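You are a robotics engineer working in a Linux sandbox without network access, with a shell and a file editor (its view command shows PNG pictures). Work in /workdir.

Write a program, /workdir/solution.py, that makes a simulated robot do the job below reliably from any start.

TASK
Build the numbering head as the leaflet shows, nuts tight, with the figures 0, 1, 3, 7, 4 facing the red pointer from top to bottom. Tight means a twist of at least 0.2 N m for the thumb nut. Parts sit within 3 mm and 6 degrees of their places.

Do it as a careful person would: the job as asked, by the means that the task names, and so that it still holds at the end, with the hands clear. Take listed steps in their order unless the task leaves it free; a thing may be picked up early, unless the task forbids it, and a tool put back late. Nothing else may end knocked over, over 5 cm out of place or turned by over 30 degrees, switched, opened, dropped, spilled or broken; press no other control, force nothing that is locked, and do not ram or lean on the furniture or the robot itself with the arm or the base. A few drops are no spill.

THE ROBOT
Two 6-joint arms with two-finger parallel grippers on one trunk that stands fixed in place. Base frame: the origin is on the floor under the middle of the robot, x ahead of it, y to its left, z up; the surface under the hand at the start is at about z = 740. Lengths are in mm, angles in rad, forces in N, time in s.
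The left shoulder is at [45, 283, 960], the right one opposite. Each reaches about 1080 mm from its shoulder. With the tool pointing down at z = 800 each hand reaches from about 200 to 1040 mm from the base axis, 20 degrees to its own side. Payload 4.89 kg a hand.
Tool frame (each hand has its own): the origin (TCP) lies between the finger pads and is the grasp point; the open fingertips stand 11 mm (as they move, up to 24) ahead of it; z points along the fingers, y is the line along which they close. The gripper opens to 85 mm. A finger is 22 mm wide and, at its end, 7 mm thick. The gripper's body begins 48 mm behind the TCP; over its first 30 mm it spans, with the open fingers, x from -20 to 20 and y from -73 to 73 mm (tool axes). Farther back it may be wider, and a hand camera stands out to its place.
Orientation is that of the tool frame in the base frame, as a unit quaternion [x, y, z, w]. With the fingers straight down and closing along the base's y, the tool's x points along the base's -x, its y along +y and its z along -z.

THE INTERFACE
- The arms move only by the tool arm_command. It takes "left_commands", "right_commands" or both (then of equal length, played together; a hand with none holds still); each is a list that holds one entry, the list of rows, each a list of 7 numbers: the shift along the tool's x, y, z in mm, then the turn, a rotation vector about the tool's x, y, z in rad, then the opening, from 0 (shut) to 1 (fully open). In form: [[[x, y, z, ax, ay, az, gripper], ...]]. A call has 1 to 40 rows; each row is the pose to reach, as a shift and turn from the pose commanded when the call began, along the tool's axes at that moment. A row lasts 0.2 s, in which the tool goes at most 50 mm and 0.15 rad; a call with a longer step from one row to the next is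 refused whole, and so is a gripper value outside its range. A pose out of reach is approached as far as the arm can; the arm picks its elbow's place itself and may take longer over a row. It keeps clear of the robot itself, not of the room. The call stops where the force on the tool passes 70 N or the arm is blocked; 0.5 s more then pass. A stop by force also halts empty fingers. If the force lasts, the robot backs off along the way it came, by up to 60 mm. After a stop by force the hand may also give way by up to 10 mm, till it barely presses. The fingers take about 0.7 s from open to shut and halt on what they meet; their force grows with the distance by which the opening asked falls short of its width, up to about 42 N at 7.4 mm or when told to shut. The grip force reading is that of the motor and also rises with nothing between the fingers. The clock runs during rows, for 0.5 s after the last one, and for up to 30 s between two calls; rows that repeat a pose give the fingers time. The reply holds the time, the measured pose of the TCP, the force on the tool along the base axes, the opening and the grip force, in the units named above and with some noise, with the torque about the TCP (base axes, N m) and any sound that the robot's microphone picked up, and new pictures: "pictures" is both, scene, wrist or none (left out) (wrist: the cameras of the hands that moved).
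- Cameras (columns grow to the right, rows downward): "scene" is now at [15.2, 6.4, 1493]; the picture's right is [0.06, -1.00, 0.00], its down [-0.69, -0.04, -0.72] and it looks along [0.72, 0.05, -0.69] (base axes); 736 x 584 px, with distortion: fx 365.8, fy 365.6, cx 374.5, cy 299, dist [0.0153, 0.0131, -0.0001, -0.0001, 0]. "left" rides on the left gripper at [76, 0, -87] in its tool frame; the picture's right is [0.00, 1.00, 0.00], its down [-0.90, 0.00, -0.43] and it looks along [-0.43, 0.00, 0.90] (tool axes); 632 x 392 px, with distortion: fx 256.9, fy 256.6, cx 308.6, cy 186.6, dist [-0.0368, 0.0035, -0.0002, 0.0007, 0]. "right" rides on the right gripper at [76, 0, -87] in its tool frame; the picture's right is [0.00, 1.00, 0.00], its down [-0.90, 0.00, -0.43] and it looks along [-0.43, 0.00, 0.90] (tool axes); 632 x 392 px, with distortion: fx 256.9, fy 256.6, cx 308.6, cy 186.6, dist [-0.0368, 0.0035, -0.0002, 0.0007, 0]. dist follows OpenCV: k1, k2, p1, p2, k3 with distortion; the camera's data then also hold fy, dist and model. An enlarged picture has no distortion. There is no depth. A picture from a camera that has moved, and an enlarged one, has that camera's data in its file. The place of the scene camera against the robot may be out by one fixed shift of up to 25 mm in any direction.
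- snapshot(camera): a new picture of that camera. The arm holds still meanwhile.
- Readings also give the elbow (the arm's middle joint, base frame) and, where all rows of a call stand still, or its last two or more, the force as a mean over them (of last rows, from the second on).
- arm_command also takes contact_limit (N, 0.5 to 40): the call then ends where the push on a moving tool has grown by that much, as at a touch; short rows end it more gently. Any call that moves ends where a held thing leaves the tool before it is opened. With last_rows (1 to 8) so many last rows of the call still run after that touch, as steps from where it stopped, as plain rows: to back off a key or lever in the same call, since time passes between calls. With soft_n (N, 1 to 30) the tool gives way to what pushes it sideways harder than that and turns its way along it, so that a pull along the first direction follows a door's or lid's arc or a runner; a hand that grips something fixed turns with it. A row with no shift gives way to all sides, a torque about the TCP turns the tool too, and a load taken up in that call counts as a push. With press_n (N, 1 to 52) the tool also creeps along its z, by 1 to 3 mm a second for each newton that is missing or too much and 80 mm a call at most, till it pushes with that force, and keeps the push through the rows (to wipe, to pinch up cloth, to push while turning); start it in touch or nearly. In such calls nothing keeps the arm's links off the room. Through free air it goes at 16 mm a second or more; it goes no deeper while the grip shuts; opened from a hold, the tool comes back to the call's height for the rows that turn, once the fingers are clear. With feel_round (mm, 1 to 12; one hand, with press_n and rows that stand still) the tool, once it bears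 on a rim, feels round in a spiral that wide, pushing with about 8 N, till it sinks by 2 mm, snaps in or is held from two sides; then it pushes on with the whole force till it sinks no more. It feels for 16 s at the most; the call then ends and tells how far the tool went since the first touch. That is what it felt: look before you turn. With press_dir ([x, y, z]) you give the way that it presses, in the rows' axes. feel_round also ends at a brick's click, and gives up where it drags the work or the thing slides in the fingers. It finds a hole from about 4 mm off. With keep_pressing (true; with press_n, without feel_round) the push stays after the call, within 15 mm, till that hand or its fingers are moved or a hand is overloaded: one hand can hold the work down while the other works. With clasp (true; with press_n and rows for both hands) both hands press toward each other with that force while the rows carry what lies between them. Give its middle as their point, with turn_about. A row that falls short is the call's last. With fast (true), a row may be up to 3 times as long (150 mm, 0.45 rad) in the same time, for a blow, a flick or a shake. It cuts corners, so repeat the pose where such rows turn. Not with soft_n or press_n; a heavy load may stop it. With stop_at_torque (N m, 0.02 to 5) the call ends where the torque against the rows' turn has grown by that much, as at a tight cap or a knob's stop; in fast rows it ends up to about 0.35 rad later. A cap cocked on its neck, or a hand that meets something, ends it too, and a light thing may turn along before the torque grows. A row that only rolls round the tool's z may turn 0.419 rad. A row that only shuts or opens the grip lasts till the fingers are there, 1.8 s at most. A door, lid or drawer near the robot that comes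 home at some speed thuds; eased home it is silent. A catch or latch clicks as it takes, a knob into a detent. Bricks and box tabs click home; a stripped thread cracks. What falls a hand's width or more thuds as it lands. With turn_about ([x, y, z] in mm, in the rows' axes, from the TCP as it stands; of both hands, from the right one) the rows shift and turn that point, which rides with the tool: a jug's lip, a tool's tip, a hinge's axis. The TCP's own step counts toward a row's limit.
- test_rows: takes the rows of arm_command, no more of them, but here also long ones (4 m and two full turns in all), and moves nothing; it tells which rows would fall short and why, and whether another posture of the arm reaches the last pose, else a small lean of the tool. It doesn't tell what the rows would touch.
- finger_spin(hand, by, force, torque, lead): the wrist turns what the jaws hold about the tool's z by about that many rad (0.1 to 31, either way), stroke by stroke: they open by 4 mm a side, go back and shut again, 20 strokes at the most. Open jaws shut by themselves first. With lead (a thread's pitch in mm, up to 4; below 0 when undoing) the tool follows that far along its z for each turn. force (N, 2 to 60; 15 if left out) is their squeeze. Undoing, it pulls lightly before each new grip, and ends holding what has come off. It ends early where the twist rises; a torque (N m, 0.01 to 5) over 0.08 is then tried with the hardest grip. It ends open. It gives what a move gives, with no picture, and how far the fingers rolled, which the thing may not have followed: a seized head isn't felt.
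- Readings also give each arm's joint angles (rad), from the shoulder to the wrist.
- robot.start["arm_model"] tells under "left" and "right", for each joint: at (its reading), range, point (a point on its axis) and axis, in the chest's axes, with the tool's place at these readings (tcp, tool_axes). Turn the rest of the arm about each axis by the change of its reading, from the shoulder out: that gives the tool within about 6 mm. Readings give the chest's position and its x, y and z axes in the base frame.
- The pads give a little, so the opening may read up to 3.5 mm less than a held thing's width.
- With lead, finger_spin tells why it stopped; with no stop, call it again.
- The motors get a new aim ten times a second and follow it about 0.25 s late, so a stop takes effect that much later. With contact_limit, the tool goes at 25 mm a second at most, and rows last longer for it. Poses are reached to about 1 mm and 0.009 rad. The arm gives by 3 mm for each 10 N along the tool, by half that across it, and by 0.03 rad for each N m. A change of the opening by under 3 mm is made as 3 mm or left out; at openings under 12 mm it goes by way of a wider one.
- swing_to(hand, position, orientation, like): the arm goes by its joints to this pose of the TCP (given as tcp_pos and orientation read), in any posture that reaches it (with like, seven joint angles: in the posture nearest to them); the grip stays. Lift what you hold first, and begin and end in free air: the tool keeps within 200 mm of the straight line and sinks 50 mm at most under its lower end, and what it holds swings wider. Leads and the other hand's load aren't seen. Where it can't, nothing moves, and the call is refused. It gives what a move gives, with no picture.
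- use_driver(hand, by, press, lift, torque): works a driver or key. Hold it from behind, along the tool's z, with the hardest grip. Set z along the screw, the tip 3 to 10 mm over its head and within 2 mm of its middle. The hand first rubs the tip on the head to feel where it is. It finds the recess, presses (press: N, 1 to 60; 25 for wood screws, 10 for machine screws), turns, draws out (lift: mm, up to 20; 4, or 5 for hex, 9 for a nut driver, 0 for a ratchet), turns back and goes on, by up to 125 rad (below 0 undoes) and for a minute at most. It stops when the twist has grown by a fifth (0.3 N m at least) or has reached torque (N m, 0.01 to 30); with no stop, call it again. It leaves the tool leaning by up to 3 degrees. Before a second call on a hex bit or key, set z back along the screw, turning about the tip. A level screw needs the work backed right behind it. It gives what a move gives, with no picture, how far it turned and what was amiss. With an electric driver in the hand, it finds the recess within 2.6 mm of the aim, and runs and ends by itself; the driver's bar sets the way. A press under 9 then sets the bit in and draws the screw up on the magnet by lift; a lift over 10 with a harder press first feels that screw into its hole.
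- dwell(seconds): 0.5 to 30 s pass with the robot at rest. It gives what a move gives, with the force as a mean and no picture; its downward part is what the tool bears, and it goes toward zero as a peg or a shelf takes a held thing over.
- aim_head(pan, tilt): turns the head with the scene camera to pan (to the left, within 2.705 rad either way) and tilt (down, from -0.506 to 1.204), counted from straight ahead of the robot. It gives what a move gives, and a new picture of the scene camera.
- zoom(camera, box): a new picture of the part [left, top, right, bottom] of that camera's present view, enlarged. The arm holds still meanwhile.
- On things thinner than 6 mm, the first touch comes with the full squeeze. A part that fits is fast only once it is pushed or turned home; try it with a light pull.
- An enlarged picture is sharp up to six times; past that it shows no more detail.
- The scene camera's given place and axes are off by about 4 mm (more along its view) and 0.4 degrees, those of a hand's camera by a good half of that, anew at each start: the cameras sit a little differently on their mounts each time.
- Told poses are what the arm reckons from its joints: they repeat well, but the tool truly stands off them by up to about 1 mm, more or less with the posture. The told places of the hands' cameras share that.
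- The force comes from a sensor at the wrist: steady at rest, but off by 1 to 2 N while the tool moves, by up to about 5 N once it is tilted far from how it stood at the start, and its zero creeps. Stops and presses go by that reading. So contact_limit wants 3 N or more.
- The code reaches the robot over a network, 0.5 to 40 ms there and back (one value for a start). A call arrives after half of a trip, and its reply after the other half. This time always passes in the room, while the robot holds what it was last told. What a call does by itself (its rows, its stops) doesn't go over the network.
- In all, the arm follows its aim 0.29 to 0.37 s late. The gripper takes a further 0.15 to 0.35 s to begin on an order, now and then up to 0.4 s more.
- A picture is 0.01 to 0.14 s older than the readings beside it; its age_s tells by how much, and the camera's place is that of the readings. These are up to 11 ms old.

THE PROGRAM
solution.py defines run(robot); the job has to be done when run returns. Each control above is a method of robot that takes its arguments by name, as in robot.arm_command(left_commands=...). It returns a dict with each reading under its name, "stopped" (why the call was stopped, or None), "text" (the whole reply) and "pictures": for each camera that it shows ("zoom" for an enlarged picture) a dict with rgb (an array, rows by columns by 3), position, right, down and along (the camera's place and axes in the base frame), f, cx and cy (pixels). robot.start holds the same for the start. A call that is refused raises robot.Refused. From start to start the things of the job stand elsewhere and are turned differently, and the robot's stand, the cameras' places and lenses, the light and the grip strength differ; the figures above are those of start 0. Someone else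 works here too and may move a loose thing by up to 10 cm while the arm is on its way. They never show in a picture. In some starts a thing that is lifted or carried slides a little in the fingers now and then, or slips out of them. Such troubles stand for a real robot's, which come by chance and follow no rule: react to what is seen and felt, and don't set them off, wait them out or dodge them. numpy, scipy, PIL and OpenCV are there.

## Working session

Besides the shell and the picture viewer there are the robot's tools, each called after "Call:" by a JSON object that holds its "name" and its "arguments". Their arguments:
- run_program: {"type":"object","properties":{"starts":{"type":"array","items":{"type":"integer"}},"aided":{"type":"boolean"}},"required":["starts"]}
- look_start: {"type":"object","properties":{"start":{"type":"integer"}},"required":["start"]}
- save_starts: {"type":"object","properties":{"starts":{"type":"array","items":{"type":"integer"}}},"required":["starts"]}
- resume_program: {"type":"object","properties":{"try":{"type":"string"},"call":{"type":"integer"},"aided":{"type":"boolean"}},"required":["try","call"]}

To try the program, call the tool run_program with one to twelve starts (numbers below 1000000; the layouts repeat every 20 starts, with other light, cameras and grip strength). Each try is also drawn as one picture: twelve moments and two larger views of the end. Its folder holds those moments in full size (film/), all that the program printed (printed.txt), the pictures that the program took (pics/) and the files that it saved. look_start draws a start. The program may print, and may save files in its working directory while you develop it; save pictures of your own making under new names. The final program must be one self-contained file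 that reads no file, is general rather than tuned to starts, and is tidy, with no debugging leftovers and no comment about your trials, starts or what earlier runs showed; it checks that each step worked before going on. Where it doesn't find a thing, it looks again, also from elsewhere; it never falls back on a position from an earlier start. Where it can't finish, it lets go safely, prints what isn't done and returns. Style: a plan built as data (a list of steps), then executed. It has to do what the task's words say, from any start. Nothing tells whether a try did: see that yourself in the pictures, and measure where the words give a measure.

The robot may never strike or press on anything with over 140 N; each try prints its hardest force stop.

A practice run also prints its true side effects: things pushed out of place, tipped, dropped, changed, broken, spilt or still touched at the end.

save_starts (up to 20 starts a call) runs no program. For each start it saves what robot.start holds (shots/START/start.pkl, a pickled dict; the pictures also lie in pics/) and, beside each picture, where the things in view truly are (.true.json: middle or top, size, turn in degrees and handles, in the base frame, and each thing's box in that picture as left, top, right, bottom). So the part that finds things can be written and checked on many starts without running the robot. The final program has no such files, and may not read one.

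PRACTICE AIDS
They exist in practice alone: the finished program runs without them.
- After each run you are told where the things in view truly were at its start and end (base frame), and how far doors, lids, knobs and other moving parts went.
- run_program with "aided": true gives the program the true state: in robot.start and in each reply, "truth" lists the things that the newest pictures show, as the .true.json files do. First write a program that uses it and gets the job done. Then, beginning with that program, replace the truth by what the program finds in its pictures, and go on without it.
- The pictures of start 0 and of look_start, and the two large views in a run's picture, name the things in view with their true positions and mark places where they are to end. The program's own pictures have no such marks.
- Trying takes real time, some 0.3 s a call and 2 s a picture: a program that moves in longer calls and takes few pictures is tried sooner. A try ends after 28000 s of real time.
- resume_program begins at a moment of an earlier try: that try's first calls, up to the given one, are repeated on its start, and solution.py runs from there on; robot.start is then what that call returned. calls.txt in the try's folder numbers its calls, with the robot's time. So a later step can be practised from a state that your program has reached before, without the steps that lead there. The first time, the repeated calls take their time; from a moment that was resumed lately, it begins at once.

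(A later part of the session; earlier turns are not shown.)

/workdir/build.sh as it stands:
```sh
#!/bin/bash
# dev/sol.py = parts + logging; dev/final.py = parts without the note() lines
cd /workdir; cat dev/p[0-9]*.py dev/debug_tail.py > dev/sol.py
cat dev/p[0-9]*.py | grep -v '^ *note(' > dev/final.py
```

Call:
{"name": "run_program", "arguments": {"starts": [0,2,5,7,11,16,18,9]}}

```text
start 0: the program ran to its end; ended at 762 s after 444 calls; force stops 0; side effects: none; picture: runs/034_start0/film.png
truly, at the start (base frame, mm): numbering head base middle [748.0, -120.0, 805.0], turned -82.0 degrees; spacer ring middle [819.0, -249.0, 758.0], turned -87.0 degrees; figure disc middle [658.0, 210.0, 746.0], turned 67.0 degrees; spacer ring middle [879.0, -246.0, 758.0], turned -87.0 degrees; figure disc middle [772.0, 165.0, 746.0], turned 72.0 degrees; spacer ring middle [939.0, -243.0, 758.0], turned -87.0 degrees; figure disc middle [659.0, 300.0, 746.0], turned -170.0 degrees; spacer ring middle [999.0, -239.0, 758.0], turned -87.0 degrees; figure disc middle [718.0, 32.0, 746.0], turned -57.0 degrees; spacer ring middle [1059.0, -236.0, 758.0], turned -87.0 degrees; figure disc middle [699.0, 493.0, 746.0], turned -139.0 degrees; distance sleeve middle [863.0, -26.0, 795.0], turned -98.0 degrees; top cheek middle [638.0, 104.0, 744.0], turned 155.0 degrees; thumb nut middle [654.0, -322.0, 747.0], turned -171.0 degrees; thumb nut middle [703.0, -353.0, 747.0], turned -111.0 degrees; spacer board middle [939.0, -243.0, 748.0], turned -87.0 degrees
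truly, at the end (base frame, mm): numbering head base middle [748.0, -120.0, 805.0], turned -82.0 degrees; spacer ring middle [734.0, -122.0, 761.0], turned -72.0 degrees; figure disc middle [734.0, -121.0, 770.0], turned 134.0 degrees; spacer ring middle [734.0, -122.0, 779.0], turned -94.0 degrees; figure disc middle [772.0, 165.0, 746.0], turned 72.0 degrees; spacer ring middle [734.0, -121.0, 797.0], turned 39.0 degrees; figure disc middle [734.0, -122.0, 788.0], turned 25.0 degrees; spacer ring middle [999.0, -239.0, 758.0], turned -87.0 degrees; figure disc middle [734.0, -122.0, 823.0], turned 169.0 degrees; spacer ring middle [1059.0, -236.0, 758.0], turned -87.0 degrees; figure disc middle [764.0, -122.0, 815.0], turned 34.0 degrees; distance sleeve middle [863.0, -26.0, 795.0], turned -98.0 degrees; top cheek middle [663.0, 161.0, 744.0], turned 154.0 degrees; thumb nut middle [654.0, -322.0, 747.0], turned -171.0 degrees; thumb nut middle [703.0, -353.0, 747.0], turned -111.0 degrees
put on the ring under figure 4: let go on purpose
put on the disc with figure 4: let go on purpose
put on the ring under figure 7: let go on purpose
put on the disc with figure 7: let go on purpose
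put on the ring under figure 3: let go on purpose
put on the disc with figure 3: let go on purpose
put on the disc with figure 3: the figure disc doesn't sit right
put on the disc with figure 3: the figure disc doesn't sit right
put on the disc with figure 3: the figure disc doesn't sit right
put on the disc with figure 3: the figure disc doesn't sit right
put on the disc with figure 3: the figure disc doesn't sit right
put on the disc with figure 3: the figure disc doesn't sit right
Not done: put on the disc with figure 3; put on the ring under figure 1; put on the disc with figure 1; put on the ring under figure 0; put on the disc with figure 0; put on the sleeve; check the top disc; put on the top cheek; put on the rear nut; tighten the rear nut; put on the front nut; tighten the front nut

start 2: the program ran to its end; ended at 1741 s after 713 calls; force stops 0; side effects: none; picture: runs/034_start2/film.png
truly, at the start (base frame, mm): numbering head base middle [823.0, -78.0, 805.0], turned -30.0 degrees; spacer ring middle [686.0, -350.0, 758.0], turned -85.0 degrees; figure disc middle [781.0, 153.0, 746.0], turned -11.0 degrees; spacer ring middle [745.0, -344.0, 758.0], turned -85.0 degrees; figure disc middle [736.0, 231.0, 746.0], turned -178.0 degrees; spacer ring middle [805.0, -338.0, 758.0], turned -85.0 degrees; figure disc middle [662.0, -16.0, 746.0], turned -122.0 degrees; spacer ring middle [865.0, -333.0, 758.0], turned -85.0 degrees; figure disc middle [922.0, 231.0, 746.0], turned 163.0 degrees; spacer ring middle [925.0, -327.0, 758.0], turned -85.0 degrees; figure disc middle [811.0, 336.0, 746.0], turned -50.0 degrees; distance sleeve middle [865.0, -220.0, 795.0], turned -99.0 degrees; top cheek middle [659.0, -125.0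, 744.0], turned 29.0 degrees; thumb nut middle [785.0, -214.0, 747.0], turned 47.0 degrees; thumb nut middle [782.0, -504.0, 747.0], turned 35.0 degrees; spacer board middle [805.0, -338.0, 748.0], turned -85.0 degrees
truly, at the end (base frame, mm): numbering head base middle [823.0, -78.0, 805.0], turned -30.0 degrees; spacer ring middle [816.0, -90.0, 760.0], turned 72.0 degrees; figure disc middle [816.0, -90.0, 787.0], turned 79.0 degrees; spacer ring middle [800.0, -202.0, 751.0], turned -70.0 degrees; figure disc middle [816.0, -90.0, 769.0], turned -173.0 degrees; spacer ring middle [816.0, -90.0, 778.0], turned -71.0 degrees; figure disc middle [664.0, -17.0, 746.0], turned -122.0 degrees; spacer ring middle [845.0, -113.0, 760.0], turned -172.0 degrees; figure disc middle [922.0, 231.0, 746.0], turned 163.0 degrees; figure disc middle [817.0, -90.0, 805.0], turned -138.0 degrees; distance sleeve middle [865.0, -220.0, 795.0], turned -99.0 degrees; top cheek middle [659.0, -125.0, 744.0], turned 29.0 degrees; thumb nut middle [785.0, -214.0, 747.0], turned 48.0 degrees; thumb nut middle [782.0, -504.0, 747.0], turned 35.0 degrees
put on the ring under figure 4: let go on purpose
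put on the disc with figure 4: let go on purpose
put on the ring under figure 7: let go on purpose
put on the disc with figure 7: let go on purpose
put on the ring under figure 3: the spacer ring isn't where it was
put on the ring under figure 3: the spacer ring isn't where it was
put on the ring under figure 3: let go on purpose
put on the ring under figure 3: no way to get at the spacer ring
put on the disc with figure 3: let go on purpose
put on the ring under figure 1: no way to get at the spacer ring
put on the ring under figure 1: no way to get at the spacer ring
put on the ring under figure 1: the spacer ring isn't where it was
put on the ring under figure 1: no way to get at the spacer ring
put on the ring under figure 1: no way to get at the spacer ring
put on the ring under figure 1: no way to get at the spacer ring
put on the ring under figure 1: the spacer ring isn't where it was
Not done: put on the ring under figure 1; put on the disc with figure 1; put on the ring under figure 0; put on the disc with figure 0; put on the sleeve; check the top disc; put on the top cheek; put on the rear nut; tighten the rear nut; put on the front nut; tighten the front nut

start 5: the program ran to its end; ended at 905 s after 442 calls; force stops 0; side effects: none; picture: runs/034_start5/film.png
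truly, at the start (base frame, mm): numbering head base middle [748.0, -114.0, 805.0], turned 4.0 degrees; spacer ring middle [687.0, -371.0, 758.0], turned -83.0 degrees; figure disc middle [873.0, -101.0, 746.0], turned -17.0 degrees; spacer ring middle [747.0, -364.0, 758.0], turned -83.0 degrees; figure disc middle [879.0, -8.0, 746.0], turned -95.0 degrees; spacer ring middle [807.0, -358.0, 758.0], turned -83.0 degrees; figure disc middle [808.0, 69.0, 746.0], turned -65.0 degrees; spacer ring middle [866.0, -351.0, 758.0], turned -83.0 degrees; figure disc middle [881.0, 208.0, 746.0], turned -77.0 degrees; spacer ring middle [926.0, -344.0, 758.0], turned -83.0 degrees; figure disc middle [740.0, 242.0, 746.0], turned -46.0 degrees; distance sleeve middle [828.0, -260.0, 795.0], turned -99.0 degrees; top cheek middle [692.0, -242.0, 744.0], turned 143.0 degrees; thumb nut middle [870.0, -528.0, 747.0], turned -100.0 degrees; thumb nut middle [1018.0, -323.0, 747.0], turned -125.0 degrees
truly, at the end (base frame, mm): numbering head base middle [748.0, -114.0, 805.0], turned 4.0 degrees; spacer ring middle [749.0, -128.0, 760.0], turned -122.0 degrees; figure disc middle [749.0, -128.0, 787.0], turned 112.0 degrees; spacer ring middle [810.0, -212.0, 742.0], turned -45.0 degrees; figure disc middle [749.0, -128.0, 805.0], turned -104.0 degrees; spacer ring middle [749.0, -128.0, 778.0], turned -37.0 degrees; figure disc middle [809.0, 69.0, 746.0], turned -65.0 degrees; spacer ring middle [749.0, -128.0, 814.0], turned -35.0 degrees; figure disc middle [749.0, -128.0, 823.0], turned -30.0 degrees; figure disc middle [749.0, -128.0, 769.0], turned -140.0 degrees; distance sleeve middle [828.0, -260.0, 795.0], turned -99.0 degrees; top cheek middle [692.0, -242.0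, 744.0], turned 143.0 degrees; thumb nut middle [870.0, -528.0, 747.0], turned -100.0 degrees; thumb nut middle [1018.0, -323.0, 747.0], turned -125.0 degrees
put on the ring under figure 4: let go on purpose
put on the disc with figure 4: let go on purpose
put on the ring under figure 7: let go on purpose
put on the disc with figure 7: let go on purpose
put on the ring under figure 3: the spacer ring isn't where it was
put on the ring under figure 3: let go on purpose
put on the disc with figure 3: let go on purpose
put on the disc with figure 3: the figure disc isn't where it was
put on the ring under figure 1: the spacer ring isn't where it was
put on the ring under figure 1: let go on purpose
put on the ring under figure 1: the spacer ring isn't where it was
put on the disc with figure 1: let go on purpose
put on the ring under figure 0: the spacer ring isn't where it was
put on the ring under figure 0: the spacer ring isn't where it was
put on the ring under figure 0: the spacer ring isn't where it was
put on the ring under figure 0: the spacer ring isn't where it was
put on the ring under figure 0: the spacer ring isn't where it was
put on the ring under figure 0: the spacer ring isn't where it was
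put on the ring under figure 0: the spacer ring isn't where it was
Not done: put on the ring under figure 0; put on the disc with figure 0; put on the sleeve; check the top disc; put on the top cheek; put on the rear nut; tighten the rear nut; put on the front nut; tighten the front nut

start 7: the program ran to its end; ended at 1550 s after 687 calls; force stops 0; side effects: nh disc0 was dropped, not set down; nh disc1 was dropped, not set down; nh sleeve was dropped, not set down; picture: runs/034_start7/film.png
truly, at the start (base frame, mm): numbering head base middle [821.0, 110.0, 805.0], turned -21.0 degrees; spacer ring middle [774.0, -212.0, 758.0], turned -84.0 degrees; figure disc middle [742.0, 400.0, 746.0], turned 162.0 degrees; spacer ring middle [833.0, -206.0, 758.0], turned -84.0 degrees; figure disc middle [874.0, 404.0, 746.0], turned -93.0 degrees; spacer ring middle [893.0, -200.0, 758.0], turned -84.0 degrees; figure disc middle [812.0, 523.0, 746.0], turned -117.0 degrees; spacer ring middle [953.0, -194.0, 758.0], turned -84.0 degrees; figure disc middle [854.0, 261.0, 746.0], turned -42.0 degrees; spacer ring middle [1012.0, -188.0, 758.0], turned -84.0 degrees; figure disc middle [668.0, 149.0, 746.0], turned 152.0 degrees; distance sleeve middle [874.0, -13.0, 795.0], turned -89.0 degrees; top cheek middle [786.0, -33.0, 744.0], turned 61.0 degrees; thumb nut middle [890.0, -342.0, 747.0], turned 27.0 degrees; thumb nut middle [805.0, -122.0, 747.0], turned 5.0 degrees; spacer board middle [893.0, -200.0, 748.0], turned -84.0 degrees
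truly, at the end (base frame, mm): numbering head base middle [821.0, 110.0, 805.0], turned -21.0 degrees; spacer ring middle [816.0, 97.0, 760.0], turned -85.0 degrees; figure disc middle [816.0, 97.0, 787.0], turned 86.0 degrees; spacer ring middle [816.0, 96.0, 778.0], turned -91.0 degrees; figure disc middle [816.0, 97.0, 823.0], turned -57.0 degrees; spacer ring middle [815.0, 97.0, 832.0], turned -94.0 degrees; figure disc middle [816.0, 97.0, 841.0], turned -21.0 degrees; spacer ring middle [816.0, 97.0, 796.0], turned -61.0 degrees; figure disc middle [816.0, 97.0, 805.0], turned -129.0 degrees; figure disc middle [816.0, 96.0, 769.0], turned -165.0 degrees; distance sleeve middle [866.0, 111.0, 803.0], turned -93.0 degrees; top cheek middle [786.0, -33.0, 744.0], turned 61.0 degrees; thumb nut middle [890.0, -342.0, 747.0], turned 27.0 degrees; thumb nut middle [805.0, -122.0, 747.0], turned 5.0 degrees
put on the ring under figure 4: let go on purpose
put on the disc with figure 4: let go on purpose
put on the ring under figure 7: let go on purpose
put on the disc with figure 7: let go on purpose
put on the ring under figure 3: let go on purpose
put on the disc with figure 3: let go on purpose
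put on the ring under figure 1: let go on purpose
put on the disc with figure 1: let go on purpose
put on the ring under figure 0: let go on purpose
put on the disc with figure 0: let go on purpose
put on the sleeve: let go on purpose
put on the sleeve: the distance sleeve isn't where it was
put on the sleeve: the distance sleeve isn't where it was
put on the sleeve: the distance sleeve can't be taken
put on the sleeve: the distance sleeve isn't where it was
put on the sleeve: the distance sleeve isn't where it was
put on the sleeve: the distance sleeve can't be taken
Not done: put on the sleeve; check the top disc; put on the top cheek; put on the rear nut; tighten the rear nut; put on the front nut; tighten the front nut

start 11: the program ran to its end; ended at 1982 s after 791 calls; force stops 0; side effects: none; picture: runs/034_start11/film.png
truly, at the start (base frame, mm): numbering head base middle [804.0, 45.0, 805.0], turned 88.0 degrees; spacer ring middle [770.0, -184.0, 758.0], turned -90.0 degrees; figure disc middle [721.0, 401.0, 746.0], turned -49.0 degrees; spacer ring middle [830.0, -185.0, 758.0], turned -90.0 degrees; figure disc middle [766.0, 178.0, 746.0], turned 105.0 degrees; spacer ring middle [890.0, -185.0, 758.0], turned -90.0 degrees; figure disc middle [917.0, 189.0, 746.0], turned 80.0 degrees; spacer ring middle [950.0, -185.0, 758.0], turned -90.0 degrees; figure disc middle [836.0, 259.0, 746.0], turned 150.0 degrees; spacer ring middle [1010.0, -186.0, 758.0], turned -90.0 degrees; figure disc middle [836.0, 450.0, 746.0], turned -97.0 degrees; distance sleeve middle [921.0, -34.0, 795.0], turned -82.0 degrees; top cheek middle [891.0, -117.0, 744.0], turned 92.0 degrees; thumb nut middle [734.0, -107.0, 747.0], turned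 -142.0 degrees; thumb nut middle [1026.0, -366.0, 747.0], turned 33.0 degrees
truly, at the end (base frame, mm): numbering head base middle [803.0, 46.0, 805.0], turned 88.0 degrees; spacer ring middle [817.0, 45.0, 760.0], turned -28.0 degrees; figure disc middle [817.0, 45.0, 841.0], turned 88.0 degrees; spacer ring middle [817.0, 45.0, 778.0], turned -162.0 degrees; figure disc middle [817.0, 45.0, 769.0], turned -58.0 degrees; spacer ring middle [818.0, 45.0, 796.0], turned -77.0 degrees; figure disc middle [817.0, 45.0, 823.0], turned 89.0 degrees; figure disc middle [817.0, 45.0, 787.0], turned -166.0 degrees; figure disc middle [817.0, 46.0, 805.0], turned -24.0 degrees; distance sleeve middle [763.0, 47.0, 803.0], turned -171.0 degrees; top cheek middle [790.0, 46.0, 851.0], turned -92.0 degrees; thumb nut middle [763.0, 47.0, 863.0], turned -162.0 degrees; thumb nut middle [817.0, 45.0, 862.0], turned 17.0 degrees
put on the ring under figure 4: let go on purpose
put on the disc with figure 4: let go on purpose
put on the ring under figure 7: let go on purpose
put on the disc with figure 7: let go on purpose
put on the ring under figure 3: let go on purpose
put on the disc with figure 3: let go on purpose
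put on the ring under figure 1: let go on purpose
put on the disc with figure 1: let go on purpose
put on the ring under figure 0: let go on purpose
put on the disc with figure 0: let go on purpose
put on the sleeve: let go on purpose
put on the sleeve: the distance sleeve isn't where it was
put on the top cheek: the top cheek isn't where it was
put on the top cheek: let go on purpose
put on the top cheek: the top cheek slipped out of the fingers
put on the top cheek: the top cheek doesn't go over its post
put on the top cheek: the top cheek slipped out of the fingers
put on the rear nut: let go on purpose
put on the front nut: let go on purpose
put on the front nut: the thumb nut isn't where it was
The numbering head is built and both nuts are tight.

start 16: the program ran to its end; ended at 1203 s after 614 calls; force stops 0; side effects: none; picture: runs/034_start16/film.png
truly, at the start (base frame, mm): numbering head base middle [844.0, -29.0, 805.0], turned -143.0 degrees; spacer ring middle [694.0, -281.0, 758.0], turned -86.0 degrees; figure disc middle [665.0, 277.0, 746.0], turned -20.0 degrees; spacer ring middle [754.0, -278.0, 758.0], turned -86.0 degrees; figure disc middle [647.0, 193.0, 746.0], turned 179.0 degrees; spacer ring middle [813.0, -274.0, 758.0], turned -86.0 degrees; figure disc middle [681.0, -94.0, 746.0], turned 107.0 degrees; spacer ring middle [873.0, -270.0, 758.0], turned -86.0 degrees; figure disc middle [837.0, 158.0, 746.0], turned -94.0 degrees; spacer ring middle [933.0, -266.0, 758.0], turned -86.0 degrees; figure disc middle [843.0, 288.0, 746.0], turned 101.0 degrees; distance sleeve middle [766.0, -182.0, 795.0], turned -103.0 degrees; top cheek middle [721.0, 67.0, 744.0], turned 17.0 degrees; thumb nut middle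 [607.0, -248.0, 747.0], turned -122.0 degrees; thumb nut middle [1013.0, -254.0, 747.0], turned -171.0 degrees; spacer board middle [813.0, -274.0, 748.0], turned -86.0 degrees
truly, at the end (base frame, mm): numbering head base middle [845.0, 5.0, 805.0], turned -144.0 degrees; spacer ring middle [837.0, 16.0, 760.0], turned 94.0 degrees; figure disc middle [836.0, 16.0, 769.0], turned 67.0 degrees; spacer ring middle [837.0, 16.0, 796.0], turned -45.0 degrees; figure disc middle [837.0, 16.0, 787.0], turned -28.0 degrees; spacer ring middle [837.0, 16.0, 778.0], turned -113.0 degrees; figure disc middle [837.0, 16.0, 823.0], turned -180.0 degrees; spacer ring middle [836.0, 16.0, 832.0], turned -108.0 degrees; figure disc middle [837.0, 16.0, 805.0], turned 109.0 degrees; figure disc middle [837.0, 16.0, 841.0], turned -144.0 degrees; distance sleeve middle [869.0, -28.0, 803.0], turned -111.0 degrees; top cheek middle [852.0, -5.0, 852.0], turned 36.0 degrees; thumb nut middle [869.0, -27.0, 870.0], turned -119.0 degrees; thumb nut middle [1013.0, -254.0, 747.0], turned -171.0 degrees
put on the ring under figure 4: let go on purpose
put on the disc with figure 4: let go on purpose
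put on the ring under figure 7: let go on purpose
put on the disc with figure 7: let go on purpose
put on the ring under figure 3: let go on purpose
put on the ring under figure 3: the spacer ring slipped out of the fingers
put on the disc with figure 3: let go on purpose
put on the ring under figure 1: let go on purpose
put on the disc with figure 1: let go on purpose
put on the ring under figure 0: let go on purpose
put on the disc with figure 0: let go on purpose
put on the sleeve: let go on purpose
put on the top cheek: let go on purpose
put on the rear nut: the thumb nut isn't where it was
put on the rear nut: let go on purpose
tighten the rear nut: the nut is out of reach
tighten the rear nut: the nut is out of reach
tighten the rear nut: the nut is out of reach
tighten the rear nut: the nut is out of reach
tighten the rear nut: the nut is out of reach
tighten the rear nut: the nut is out of reach
tighten the rear nut: the nut is out of reach
Not done: tighten the rear nut; put on the front nut; tighten the front nut

start 18: the program ran to its end; ended at 1257 s after 558 calls; force stops 0; side effects: nh disc4 was dropped, not set down; nh disc0 was dropped, not set down; nh disc1 was dropped, not set down; picture: runs/034_start18/film.png
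truly, at the start (base frame, mm): numbering head base middle [782.0, -159.0, 805.0], turned -86.0 degrees; spacer ring middle [703.0, -295.0, 758.0], turned -91.0 degrees; figure disc middle [867.0, 142.0, 746.0], turned 47.0 degrees; spacer ring middle [763.0, -297.0, 758.0], turned -91.0 degrees; figure disc middle [893.0, -30.0, 746.0], turned -74.0 degrees; spacer ring middle [823.0, -298.0, 758.0], turned -91.0 degrees; figure disc middle [768.0, 325.0, 746.0], turned -133.0 degrees; spacer ring middle [883.0, -300.0, 758.0], turned -91.0 degrees; figure disc middle [851.0, 236.0, 746.0], turned -101.0 degrees; spacer ring middle [943.0, -301.0, 758.0], turned -91.0 degrees; figure disc middle [1068.0, 299.0, 746.0], turned -109.0 degrees; distance sleeve middle [933.0, -196.0, 795.0], turned -78.0 degrees; top cheek middle [927.0, -127.0, 744.0], turned 104.0 degrees; thumb nut middle [911.0, -465.0, 747.0], turned 114.0 degrees; thumb nut middle [709.0, -466.0, 747.0], turned 180.0 degrees; spacer board middle [823.0, -298.0, 748.0], turned -91.0 degrees
truly, at the end (base frame, mm): numbering head base middle [782.0, -159.0, 805.0], turned -86.0 degrees; spacer ring middle [769.0, -160.0, 760.0], turned -73.0 degrees; figure disc middle [769.0, -160.0, 805.0], turned 165.0 degrees; spacer ring middle [768.0, -160.0, 778.0], turned -89.0 degrees; figure disc middle [769.0, -160.0, 823.0], turned -122.0 degrees; spacer ring middle [768.0, -160.0, 796.0], turned 70.0 degrees; figure disc middle [769.0, -160.0, 769.0], turned 130.0 degrees; spacer ring middle [769.0, -160.0, 814.0], turned -92.0 degrees; figure disc middle [768.0, -160.0, 787.0], turned 25.0 degrees; spacer ring middle [768.0, -160.0, 832.0], turned -152.0 degrees; figure disc middle [1065.0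, 296.0, 746.0], turned -109.0 degrees; distance sleeve middle [933.0, -196.0, 795.0], turned -78.0 degrees; top cheek middle [927.0, -127.0, 744.0], turned 104.0 degrees; thumb nut middle [911.0, -465.0, 747.0], turned 114.0 degrees; thumb nut middle [709.0, -466.0, 747.0], turned 180.0 degrees
put on the ring under figure 4: let go on purpose
put on the disc with figure 4: let go on purpose
put on the ring under figure 7: let go on purpose
put on the disc with figure 7: let go on purpose
put on the ring under figure 3: let go on purpose
put on the disc with figure 3: let go on purpose
put on the ring under figure 1: let go on purpose
put on the disc with figure 1: let go on purpose
put on the disc with figure 1: no free way for the right hand
put on the ring under figure 0: let go on purpose
put on the ring under figure 0: the spacer ring isn't where it was
put on the disc with figure 0: the figure disc isn't where it was
put on the disc with figure 0: let go on purpose
put on the disc with figure 0: no way to get at the figure disc
put on the disc with figure 0: no way to get at the figure disc
put on the disc with figure 0: no way to get at the figure disc
put on the disc with figure 0: no way to get at the figure disc
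put on the disc with figure 0: no way to get at the figure disc
Not done: put on the disc with figure 0; put on the sleeve; check the top disc; put on the top cheek; put on the rear nut; tighten the rear nut; put on the front nut; tighten the front nut

start 9: the program ran to its end; ended at 854 s after 395 calls; force stops 0; side effects: none; picture: runs/034_start9/film.png
truly, at the start (base frame, mm): numbering head base middle [698.0, 75.0, 805.0], turned 95.0 degrees; spacer ring middle [769.0, -140.0, 758.0], turned -88.0 degrees; figure disc middle [906.0, 135.0, 746.0], turned 107.0 degrees; spacer ring middle [829.0, -139.0, 758.0], turned -88.0 degrees; figure disc middle [671.0, 205.0, 746.0], turned 147.0 degrees; spacer ring middle [889.0, -137.0, 758.0], turned -88.0 degrees; figure disc middle [738.0, 306.0, 746.0], turned -10.0 degrees; spacer ring middle [949.0, -135.0, 758.0], turned -88.0 degrees; figure disc middle [797.0, 183.0, 746.0], turned 108.0 degrees; spacer ring middle [1009.0, -133.0, 758.0], turned -88.0 degrees; figure disc middle [791.0, 550.0, 746.0], turned 127.0 degrees; distance sleeve middle [857.0, -34.0, 795.0], turned -98.0 degrees; top cheek middle [755.0, -27.0, 744.0], turned 92.0 degrees; thumb nut middle [784.0, -318.0, 747.0], turned 25.0 degrees; thumb nut middle [674.0, -268.0, 747.0], turned 68.0 degrees; spacer board middle [889.0, -137.0, 748.0], turned -88.0 degrees
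truly, at the end (base frame, mm): 
put on the ring under figure 4: let go on purpose
put on the disc with figure 4: let go on purpose
put on the ring under figure 7: let go on purpose
put on the disc with figure 7: let go on purpose
put on the ring under figure 3: let go on purpose
put on the ring under figure 3: the spacer ring isn't where it was
put on the disc with figure 3: let go on purpose
put on the ring under figure 1: let go on purpose
put on the disc with figure 1: let go on purpose
put on the ring under figure 0: the spacer ring isn't where it was
put on the ring under figure 0: the spacer ring isn't where it was
put on the ring under figure 0: the spacer ring isn't where it was
put on the ring under figure 0: the spacer ring isn't where it was
put on the ring under figure 0: the spacer ring isn't where it was
put on the ring under figure 0: the spacer ring isn't where it was
put on the ring under figure 0: the spacer ring isn't where it was
Not done: put on the ring under figure 0; put on the disc with figure 0; put on the sleeve; check the top disc; put on the top cheek; put on the rear nut; tighten the rear nut; put on the front nut; tighten the front nut
```

```bash
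cd /workdir && ./build.sh && cp dev/final.py solution.py && wc -l dev/p*.py && ls runs | tail -20
```

```text
   16 dev/p1_head.py
   42 dev/p2_geom.py
  234 dev/p3_shapes.py
  192 dev/p4_vision.py
  151 dev/p5_survey.py
  245 dev/p6_arm.py
  384 dev/p7_bench.py
  211 dev/p8_plan.py
  396 dev/p9_job.py
 1871 total
022_start7
023_start7
024_start0
025_start0
026_start0
027_start0
028_start7
029_start7
030_start7
031_start16
032_start16
033_start0
034_start0
034_start11
034_start16
034_start18
034_start2
034_start5
034_start7
034_start9
```

```bash
cd /workdir && cat dev/p9_job.py
```

```text
# ---------------------------------------------------------------- the work

THREAD_PITCH = 1.25
NUT_TORQUE = 0.3
NUT_RUN = 6.6
SPIN_Z = TIP_Z + 42
PLACE_TOLERANCE, TURN_TOLERANCE = 2.8, np.radians(3)


class Job:
    def __init__(self, robot):
        self.bench = Bench(robot)
        self.tried, self.maybe_on = [], set()

    # The steps of the plan.

    def look_round(self):
        if not self.bench.lined_up:
            self.bench.find_fixtures()
            self.bench.line_up_cameras()
        self.bench.survey()

    def bring_base_near(self):
        """Draws the base in by a post, if no hand could stand upright over both of them."""
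        bench = self.bench
        for _ in range(3):
            arm, beyond = max((self.nearest_arm(post) for post in bench.posts()), key=lambda entry: entry[1])
            if beyond < -4:
                return
            shift = self.free_shift(bearing(arm.shoulder - bench.base.centre), beyond + 12)
            post = min(bench.posts(), key=lambda post: norm(post.centre - arm.shoulder))
            grasp = choose_grasp(bench, post, lambda arm, pose: 0.0)
            if grasp is None:
                break
            arm = grasp.arm
            arm.set_opening(grasp.opening)
            bench.fly(arm, shifted(grasp.pose, 75 * UP))
            before = bench.base
            bench.look_at_base(arm)
            pose = shifted(grasp.pose, bench.base.centre - before.centre)
            self.grip(arm, post, pose)
            arm.touch(shifted(pose, shift), force=35)
            arm.held = None
            arm.set_opening(grasp.opening)
            bench.base.centre = bench.base.centre + (arm.position - pose[:3]) * [1, 1, 0]
            self.withdraw(arm)
            bench.look_at_base(arm, span=15)
        raise Trouble("the base is out of reach")

    def mount(self, seat):
        """Brings a part to its seat, unless an earlier attempt has got it on, and sees that it is there."""
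        part = self.inspect(seat, SURE_FIT if seat.shape is RING else GOOD_FIT) if seat in self.maybe_on else None
        if part is None:
            self.thread(self.fetch(seat), seat)
            part = self.inspect(seat)
        self.settle(part, seat)
        self.bench.filled.append(seat)

    def check(self, seat):
        """Sees that a part still sits right, while it can yet be got at."""
        self.settle(self.inspect(seat), seat)

    def tighten(self, seat):
        """Screws down the nut that rests on the seat's post, till it takes the torque."""
        bench, resting = self.bench, replace(seat, level=seat.level + NUT_RUN)
        if self.nearest_arm(seat.on(bench.base))[1] > 0:
            raise Trouble("the nut is out of reach")
        self.stand_over(seat)
        nut = self.inspect(seat)
        if nut is None:
            bench.filled = [other for other in bench.filled if other != resting]
            self.mount(resting)
            nut = resting.on(bench.base)
        arm, reach_down = self.stand_over(seat), fingertip(NUT.width)
        if arm.touch(upright_pose(arm, seat.on(bench.base).centre, nut.bottom + NUT.foot + 1.5 + reach_down)):
            raise Trouble("something is in the way of the fingers")
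        tight = False
        for _ in range(6):
            room = arm.position[2] - reach_down - PLATE_Z - seat.level - 1.5
            if tight or room < 0.3:
                break
            reply = bench.controls.call("finger_spin", hand=arm.side, lead=THREAD_PITCH, torque=NUT_TORQUE,
                                        by=min(16.0, 2 * np.pi * room / THREAD_PITCH))
            note("spin", arm.position, reply["text"])
            tight = "rose to the torque" in reply["text"]
            if reply["stopped"] and "strokes slip" not in reply["text"]:
                break
        self.withdraw(arm)
        nut = self.inspect(seat)
        if not tight or nut is None or not self.is_seated(nut, seat):
            raise Trouble("the nut isn't tight on the cheek")
        bench.filled = [other for other in bench.filled if other != resting] + [seat]

    def clear_hands(self):
        for arm in self.bench.arms:
            if arm.held is not None:
                self.set_down(arm)
            if not arm.is_parked:
                arm.set_opening(max(arm.asked_opening, 40.0))
                self.bench.park(arm)

    # Taking, threading and putting down.

    def nearest_arm(self, thing):
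        """The arm that can best stand upright over the thing, and by how much it falls short of that."""
        return min(((arm, arm.shortfall(upright_pose(arm, thing.centre, SPIN_Z))) for arm in self.bench.arms),
                   key=lambda entry: entry[1])

    def stand_over(self, seat, aside=0.0, opening=NUT.width + 12):
        """Brings the nearer hand upright over the seat, turned aside by that much; returns its arm."""
        spot = seat.on(self.bench.base)
        arm, _ = self.nearest_arm(spot)
        arm.set_opening(opening)
        self.bench.fly(arm, upright_pose(arm, spot.centre, SPIN_Z) + [0, 0, 0, aside, 0])
        return arm

    def free_shift(self, direction, length):
        """A shift of the base by that length in about that direction that keeps it off the other things."""
        bench = self.bench
        others = np.vstack([thing.place(thing.shape.skin) for thing in bench.loose + bench.holders()[1:]])
        half = BASE.outline.max(axis=0)

        def gap(shift):
            return norm(np.maximum(abs(bench.base.local(others - shift))[:, :2] - half, 0), axis=1).min()

        shifts = [length / np.cos(aside) * heading(direction + aside) for aside in (0, 0.35, -0.35, 0.7, -0.7)]
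        return max(shifts, key=lambda shift: min(gap(shift), WIDE_GAP))

    def next_part(self, shape):
        """The part to take next; while one of its kind is missing, that one is searched for first."""
        bench = self.bench
        find_fallen = partial(bench.find_fallen, shape)
        for look_again in (bench.survey, find_fallen, bench.sweep, find_fallen):
            if bench.missing(shape) > 0:
                look_again()
        parts = [thing for thing in bench.loose if thing.shape is shape]
        if not parts:
            raise Trouble(f"no {shape.name} is found")
        self.tried.append(min(parts, key=lambda thing: (sum(thing.distance(other) < 12 for other in self.tried),
                                                        thing.distance(bench.base) > 90, thing.centre[0])))
        return self.tried[-1]

    def fetch(self, seat):
        """Takes up a part so that it can go to the seat, putting it down and taking it anew if need be."""
        part = self.next_part(seat.shape)
        for _ in range(5):
            grasp = self.take(part, seat)
            if grasp.direct:
                return grasp.arm
            part = self.set_down(grasp.arm)
        raise Trouble(f"no way to bring the {seat.shape.name} to its post")

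    def take(self, part, seat):
        bench = self.bench

        def price_after(arm, pose):
            held = in_tool(part, pose)
            quarters = resting_tilt(held)[1]
            if quarters or (part.shape is DISC and part.lean > 1):
                return DETOUR * (1 + 2 * quarters)
            return min(DETOUR, choose_threading(bench, arm, held, seat, pose[3], round_base)[0])

        for looks in range(9):
            if part is None or part.shape is not seat.shape:
                raise Trouble(f"the {seat.shape.name} isn't where it was")
            round_base = bench.obstacles(bench.base.centre, leave_out=part)
            grasp = choose_grasp(bench, part, price_after)
            if grasp is None:
                part = bench.look_from_above(self.draw_out(part) if looks else part)
                continue
            arm, way = grasp.arm, grasp.pose - grasp.arm.pose
            note("grasp", arm.side, grasp.pose, grasp.opening, grasp.direct)
            arm.set_opening(grasp.opening)
            if looks >= 2 and norm(way[:2]) < 2.5 and norm(way[3:]) < 0.1:
                self.grip(arm, part, grasp.pose)
                bench.loose.remove(part)
                arm.rise(27)
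                return grasp
            clear = part.top + 8 - underside(grasp.pose, grasp.opening)
            bench.fly(arm, shifted(grasp.pose, (clear if looks else clear + 50) * UP))
            part = bench.look_at(arm, part, 6 if looks else 20)
        raise Trouble(f"the {seat.shape.name} can't be taken")

    def draw_out(self, part):
        """Draws a part that lies too near to other things into the open, under the fingertips; returns it."""
        arm, pose, shift = choose_drag(self.bench, part)
        note("drag", arm.side, pose, shift)
        arm.set_opening(0.0)
        self.bench.fly(arm, shifted(pose, 12 * UP))
        arm.touch(pose)
        arm.press(np.outer(np.linspace(-0.25, 1, 26).clip(0), shift), 5, contact_limit=25)
        note("drawn", arm.position - pose[:3], arm.reading("ft_force"))
        part.centre = part.centre + 0.7 * (arm.position - pose[:3]) * [1, 1, 0]
        arm.rise(25)
        return part

    def grip(self, arm, part, pose):
        if arm.touch(pose):
            self.bench.blocked_grips.append(pose)
            arm.rise(30)
            raise Trouble(f"something is in the way at the {part.shape.name}")
        opening = arm.asked_opening
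        arm.set_opening(0.0)
        note("grip", arm.position - pose[:3], arm.opening, arm.reading("ft_force"))
        if not -4 < arm.opening - part.shape.width < 3.5:
            arm.set_opening(opening)
            arm.rise(30)
            raise Trouble(f"the {part.shape.name} isn't between the pads")
        arm.held = arm.to_tool(part)
        arm.held.centre[1] = 0.0

    def release(self, arm):
        width, arm.held = arm.held.shape.width, None
        arm.set_opening(width + 12)
        self.withdraw(arm)

    def withdraw(self, arm):
        arm.rise(max(10.0, TIP_Z + 15 - underside(arm.pose, arm.opening, arm.held)))

    def threading_pose(self, arm, seat):
        obstacles = self.bench.obstacles(self.bench.base.centre)
        _, pose = choose_threading(self.bench, arm, arm.held, seat, arm.pose[3], obstacles, leeway=1.3)
        if pose is None:
            raise Trouble(f"the {seat.shape.name} can't go to its post as it is held")
        return pose

    def thread(self, arm, seat):
        """Lowers the held part over its post and lets it go as far down as the hand can get."""
        bench, over_tip = self.bench, TIP_Z - PLATE_Z - seat.level
        for _ in range(3):
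            pose = self.threading_pose(arm, seat)
            bench.fly(arm, shifted(pose, (over_tip + 25 + seat.shape.slide) * UP + 30 * heading(pose[3])))
            bench.look_at_base(arm)
            bench.look_in_hand(arm)
            pose = self.threading_pose(arm, seat)
            self.maybe_on.add(seat)
            bench.fly(arm, shifted(pose, (over_tip + 20 + seat.shape.slide) * UP))
            arm.go(shifted(pose, (over_tip + 6) * UP))
            note("over", arm.position - pose[:3])
            if self.lower(arm, pose, seat):
                return self.release(arm)
            self.withdraw(arm)
            self.maybe_on.discard(seat)
        raise Trouble(f"the {seat.shape.name} doesn't go over its post")

    def lower(self, arm, pose, seat):
        """Lowers the part towards the pose, feeling its way where it is held up; tells whether it got through."""
        seat_z = PLATE_Z + seat.level
        goal = lowest_free(arm, pose, seat.shape.width, self.bench.obstacles(pose[:3]), max(0.0, ENGAGED_Z - seat_z))
        through = max(seat_z, ENGAGED_Z) + 3
        for _ in range(2):
            arm.touch(np.array([*arm.position[:2], goal[2] - 3 * (seat.shape is NUT), *goal[3:]]))
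            level = seat_z + arm.position[2] - pose[2]
            note("lowered", level, arm.position - pose[:3], arm.reading("ft_force"))
            if level < through:
                return True
            arm.press(np.zeros((1, 3)), 8, feel_round=3 if level > TIP_Z - 4 else 2)
            note("felt", arm.position - pose[:3], arm.controls.readings["stopped"])
            if seat_z + arm.position[2] - pose[2] < through:
                if arm.position[2] < goal[2] - 1:
                    arm.go(shifted(arm.pose, (goal[2] - arm.position[2]) * UP))
                return True
        return False

    def set_down(self, arm):
        """Puts the held part on a free place of the table; returns it."""
        bench, held = self.bench, arm.held
        pose = choose_rest(bench, arm)
        note("rest", pose)
        bench.fly(arm, shifted(pose, (20 + held.shape.slide) * UP))
        arm.touch(shifted(pose, -0.5 * UP))
        put = arm.from_tool(held)
        bench.loose.append(levelled(lying(held.shape, put.centre, TABLE_Z, put.axes)))
        arm.held = None
        arm.set_opening(held.shape.width + 12)
        arm.rise(bench.loose[-1].top + 15 - underside(arm.pose, arm.opening))
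        return bench.loose[-1]

    # Checking and correcting.

    def inspect(self, seat, least=GOOD_FIT):
        """The part that is on the seat's post, at or over the seat, or None; looks from up to four sides."""
        bench, empty = self.bench, 0
        arm = next((arm for arm in bench.arms if not arm.is_parked), None)
        for aside in ([None] if arm else []) + [1.0, -1.0, 2.2]:
            if aside is not None:
                arm = self.stand_over(seat, aside, opening=70.0)
            if bench.sees_base(arm, seats=[seat]):
                part = bench.look_at_seat(arm, seat, least)
                empty += aside is not None
                if part or empty == 2:
                    return part
        raise Trouble("the base isn't where it was")

    def is_seated(self, part, seat):
        target = seat.on(self.bench.base)
        turned = abs(wrap(part.yaw - target.yaw)) if seat.shape is DISC else 0.0
        return abs(part.centre[2] - target.centre[2]) < PLACE_TOLERANCE and turned < TURN_TOLERANCE

    def settle(self, part, seat):
        """Corrects the part that was seen on the post, till it sits right."""
        for corrections_left in (2, 1, 0):
            if part is None:
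                raise Trouble(f"the {seat.shape.name} isn't on its post")
            if self.is_seated(part, seat):
                return
            if corrections_left:
                self.reseat(part, seat)
                part = self.inspect(seat)
        raise Trouble(f"the {seat.shape.name} doesn't sit right")

    def reseat(self, part, seat):
        """Takes a part that is on its post once more, turns it right and lowers it."""
        bench, target = self.bench, seat.on(self.bench.base)
        rise = part.centre[2] - target.centre[2]
        part = standing(part.shape, target.centre, target.bottom + rise, part.yaw)

        def price_after(arm, pose):
            held = in_tool(part, pose)
            return choose_put(arm, held, put_poses(arm, held, target, pose[3]), pose[3], bench.obstacles(target.centre),
                              lambda put: [shifted(put, max(rise, 0) * UP)])[0]

        grasp = choose_grasp(bench, part, price_after)
        if grasp is None or not grasp.direct:
            raise Trouble(f"the {seat.shape.name} can't be turned where it is")
        arm = grasp.arm
        arm.set_opening(grasp.opening)
        bench.fly(arm, shifted(grasp.pose, (TIP_Z + 15 - underside(grasp.pose, grasp.opening)) * UP))
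        bench.look_at_base(arm)
        moved = seat.on(bench.base).centre - target.centre
        self.grip(arm, Thing(part.shape, part.centre + moved, part.axes), shifted(grasp.pose, moved))
        start = arm.pose
        pose = put_poses(arm, arm.held, seat.on(bench.base), start[3])[0]
        arm.follow([shifted(step, part.centre + moved + UP - step[:3] - tool_axes(step) @ arm.held.centre)
                    for step in line(start, np.array([*start[:3], *pose[3:]]))])
        if rise > PLACE_TOLERANCE:
            self.lower(arm, pose, seat)
        self.release(arm)


# ---------------------------------------------------------------- the plan

FIGURES_FROM_THE_TOP = (0, 1, 3, 7, 4)
ATTEMPTS = 7


@dataclass
class Step:
    words: str
    action: Callable
    arguments: tuple = ()


def make_plan():
    """The leaflet's steps, in its order."""
    plan = [Step("find the base and the parts", Job.look_round), Step("bring the base within reach", Job.bring_base_near)]
    level = 0.0
    for figure in reversed(FIGURES_FROM_THE_TOP):
        ring, disc = Seat(RING, ("front",), level), Seat(DISC, ("front",), level + RING.height, figure)
        plan += [Step(f"put on the ring under figure {figure}", Job.mount, (ring,)),
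                 Step(f"put on the disc with figure {figure}", Job.mount, (disc,))]
        level = disc.level + DISC.height
    plan += [Step("put on the sleeve", Job.mount, (Seat(SLEEVE, ("rear",), 0.0),)),
             Step("check the top disc", Job.check, (disc,)),
             Step("put on the top cheek", Job.mount, (Seat(CHEEK, ("front", "rear"), level),))]
    level += CHEEK.height
    for post in ("rear", "front"):
        plan += [Step(f"put on the {post} nut", Job.mount, (Seat(NUT, (post,), level + NUT_RUN),)),
                 Step(f"tighten the {post} nut", Job.tighten, (Seat(NUT, (post,), level),))]
    return plan + [Step("take the hands away", Job.clear_hands)]


def carry_out(job, step):
    """Tries a step till it has worked, with a fresh look at the table after each mishap."""
    for attempt in range(ATTEMPTS):
        try:
            if attempt:
                job.clear_hands()
                job.look_round()
            step.action(job, *step.arguments)
            return True
        except Trouble as trouble:
            print(f"{step.words}: {trouble}")
            note("TROUBLE", trouble)
    return False


def run(robot):
    job, plan = Job(robot), make_plan()
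    for done, step in enumerate(plan):
        note("STEP", step.words)
        if not carry_out(job, step):
            carry_out(job, plan[-1])
            print("Not done:", "; ".join(left.words for left in plan[done:-1]))
            return
    print("The numbering head is built and both nuts are tight.")
```

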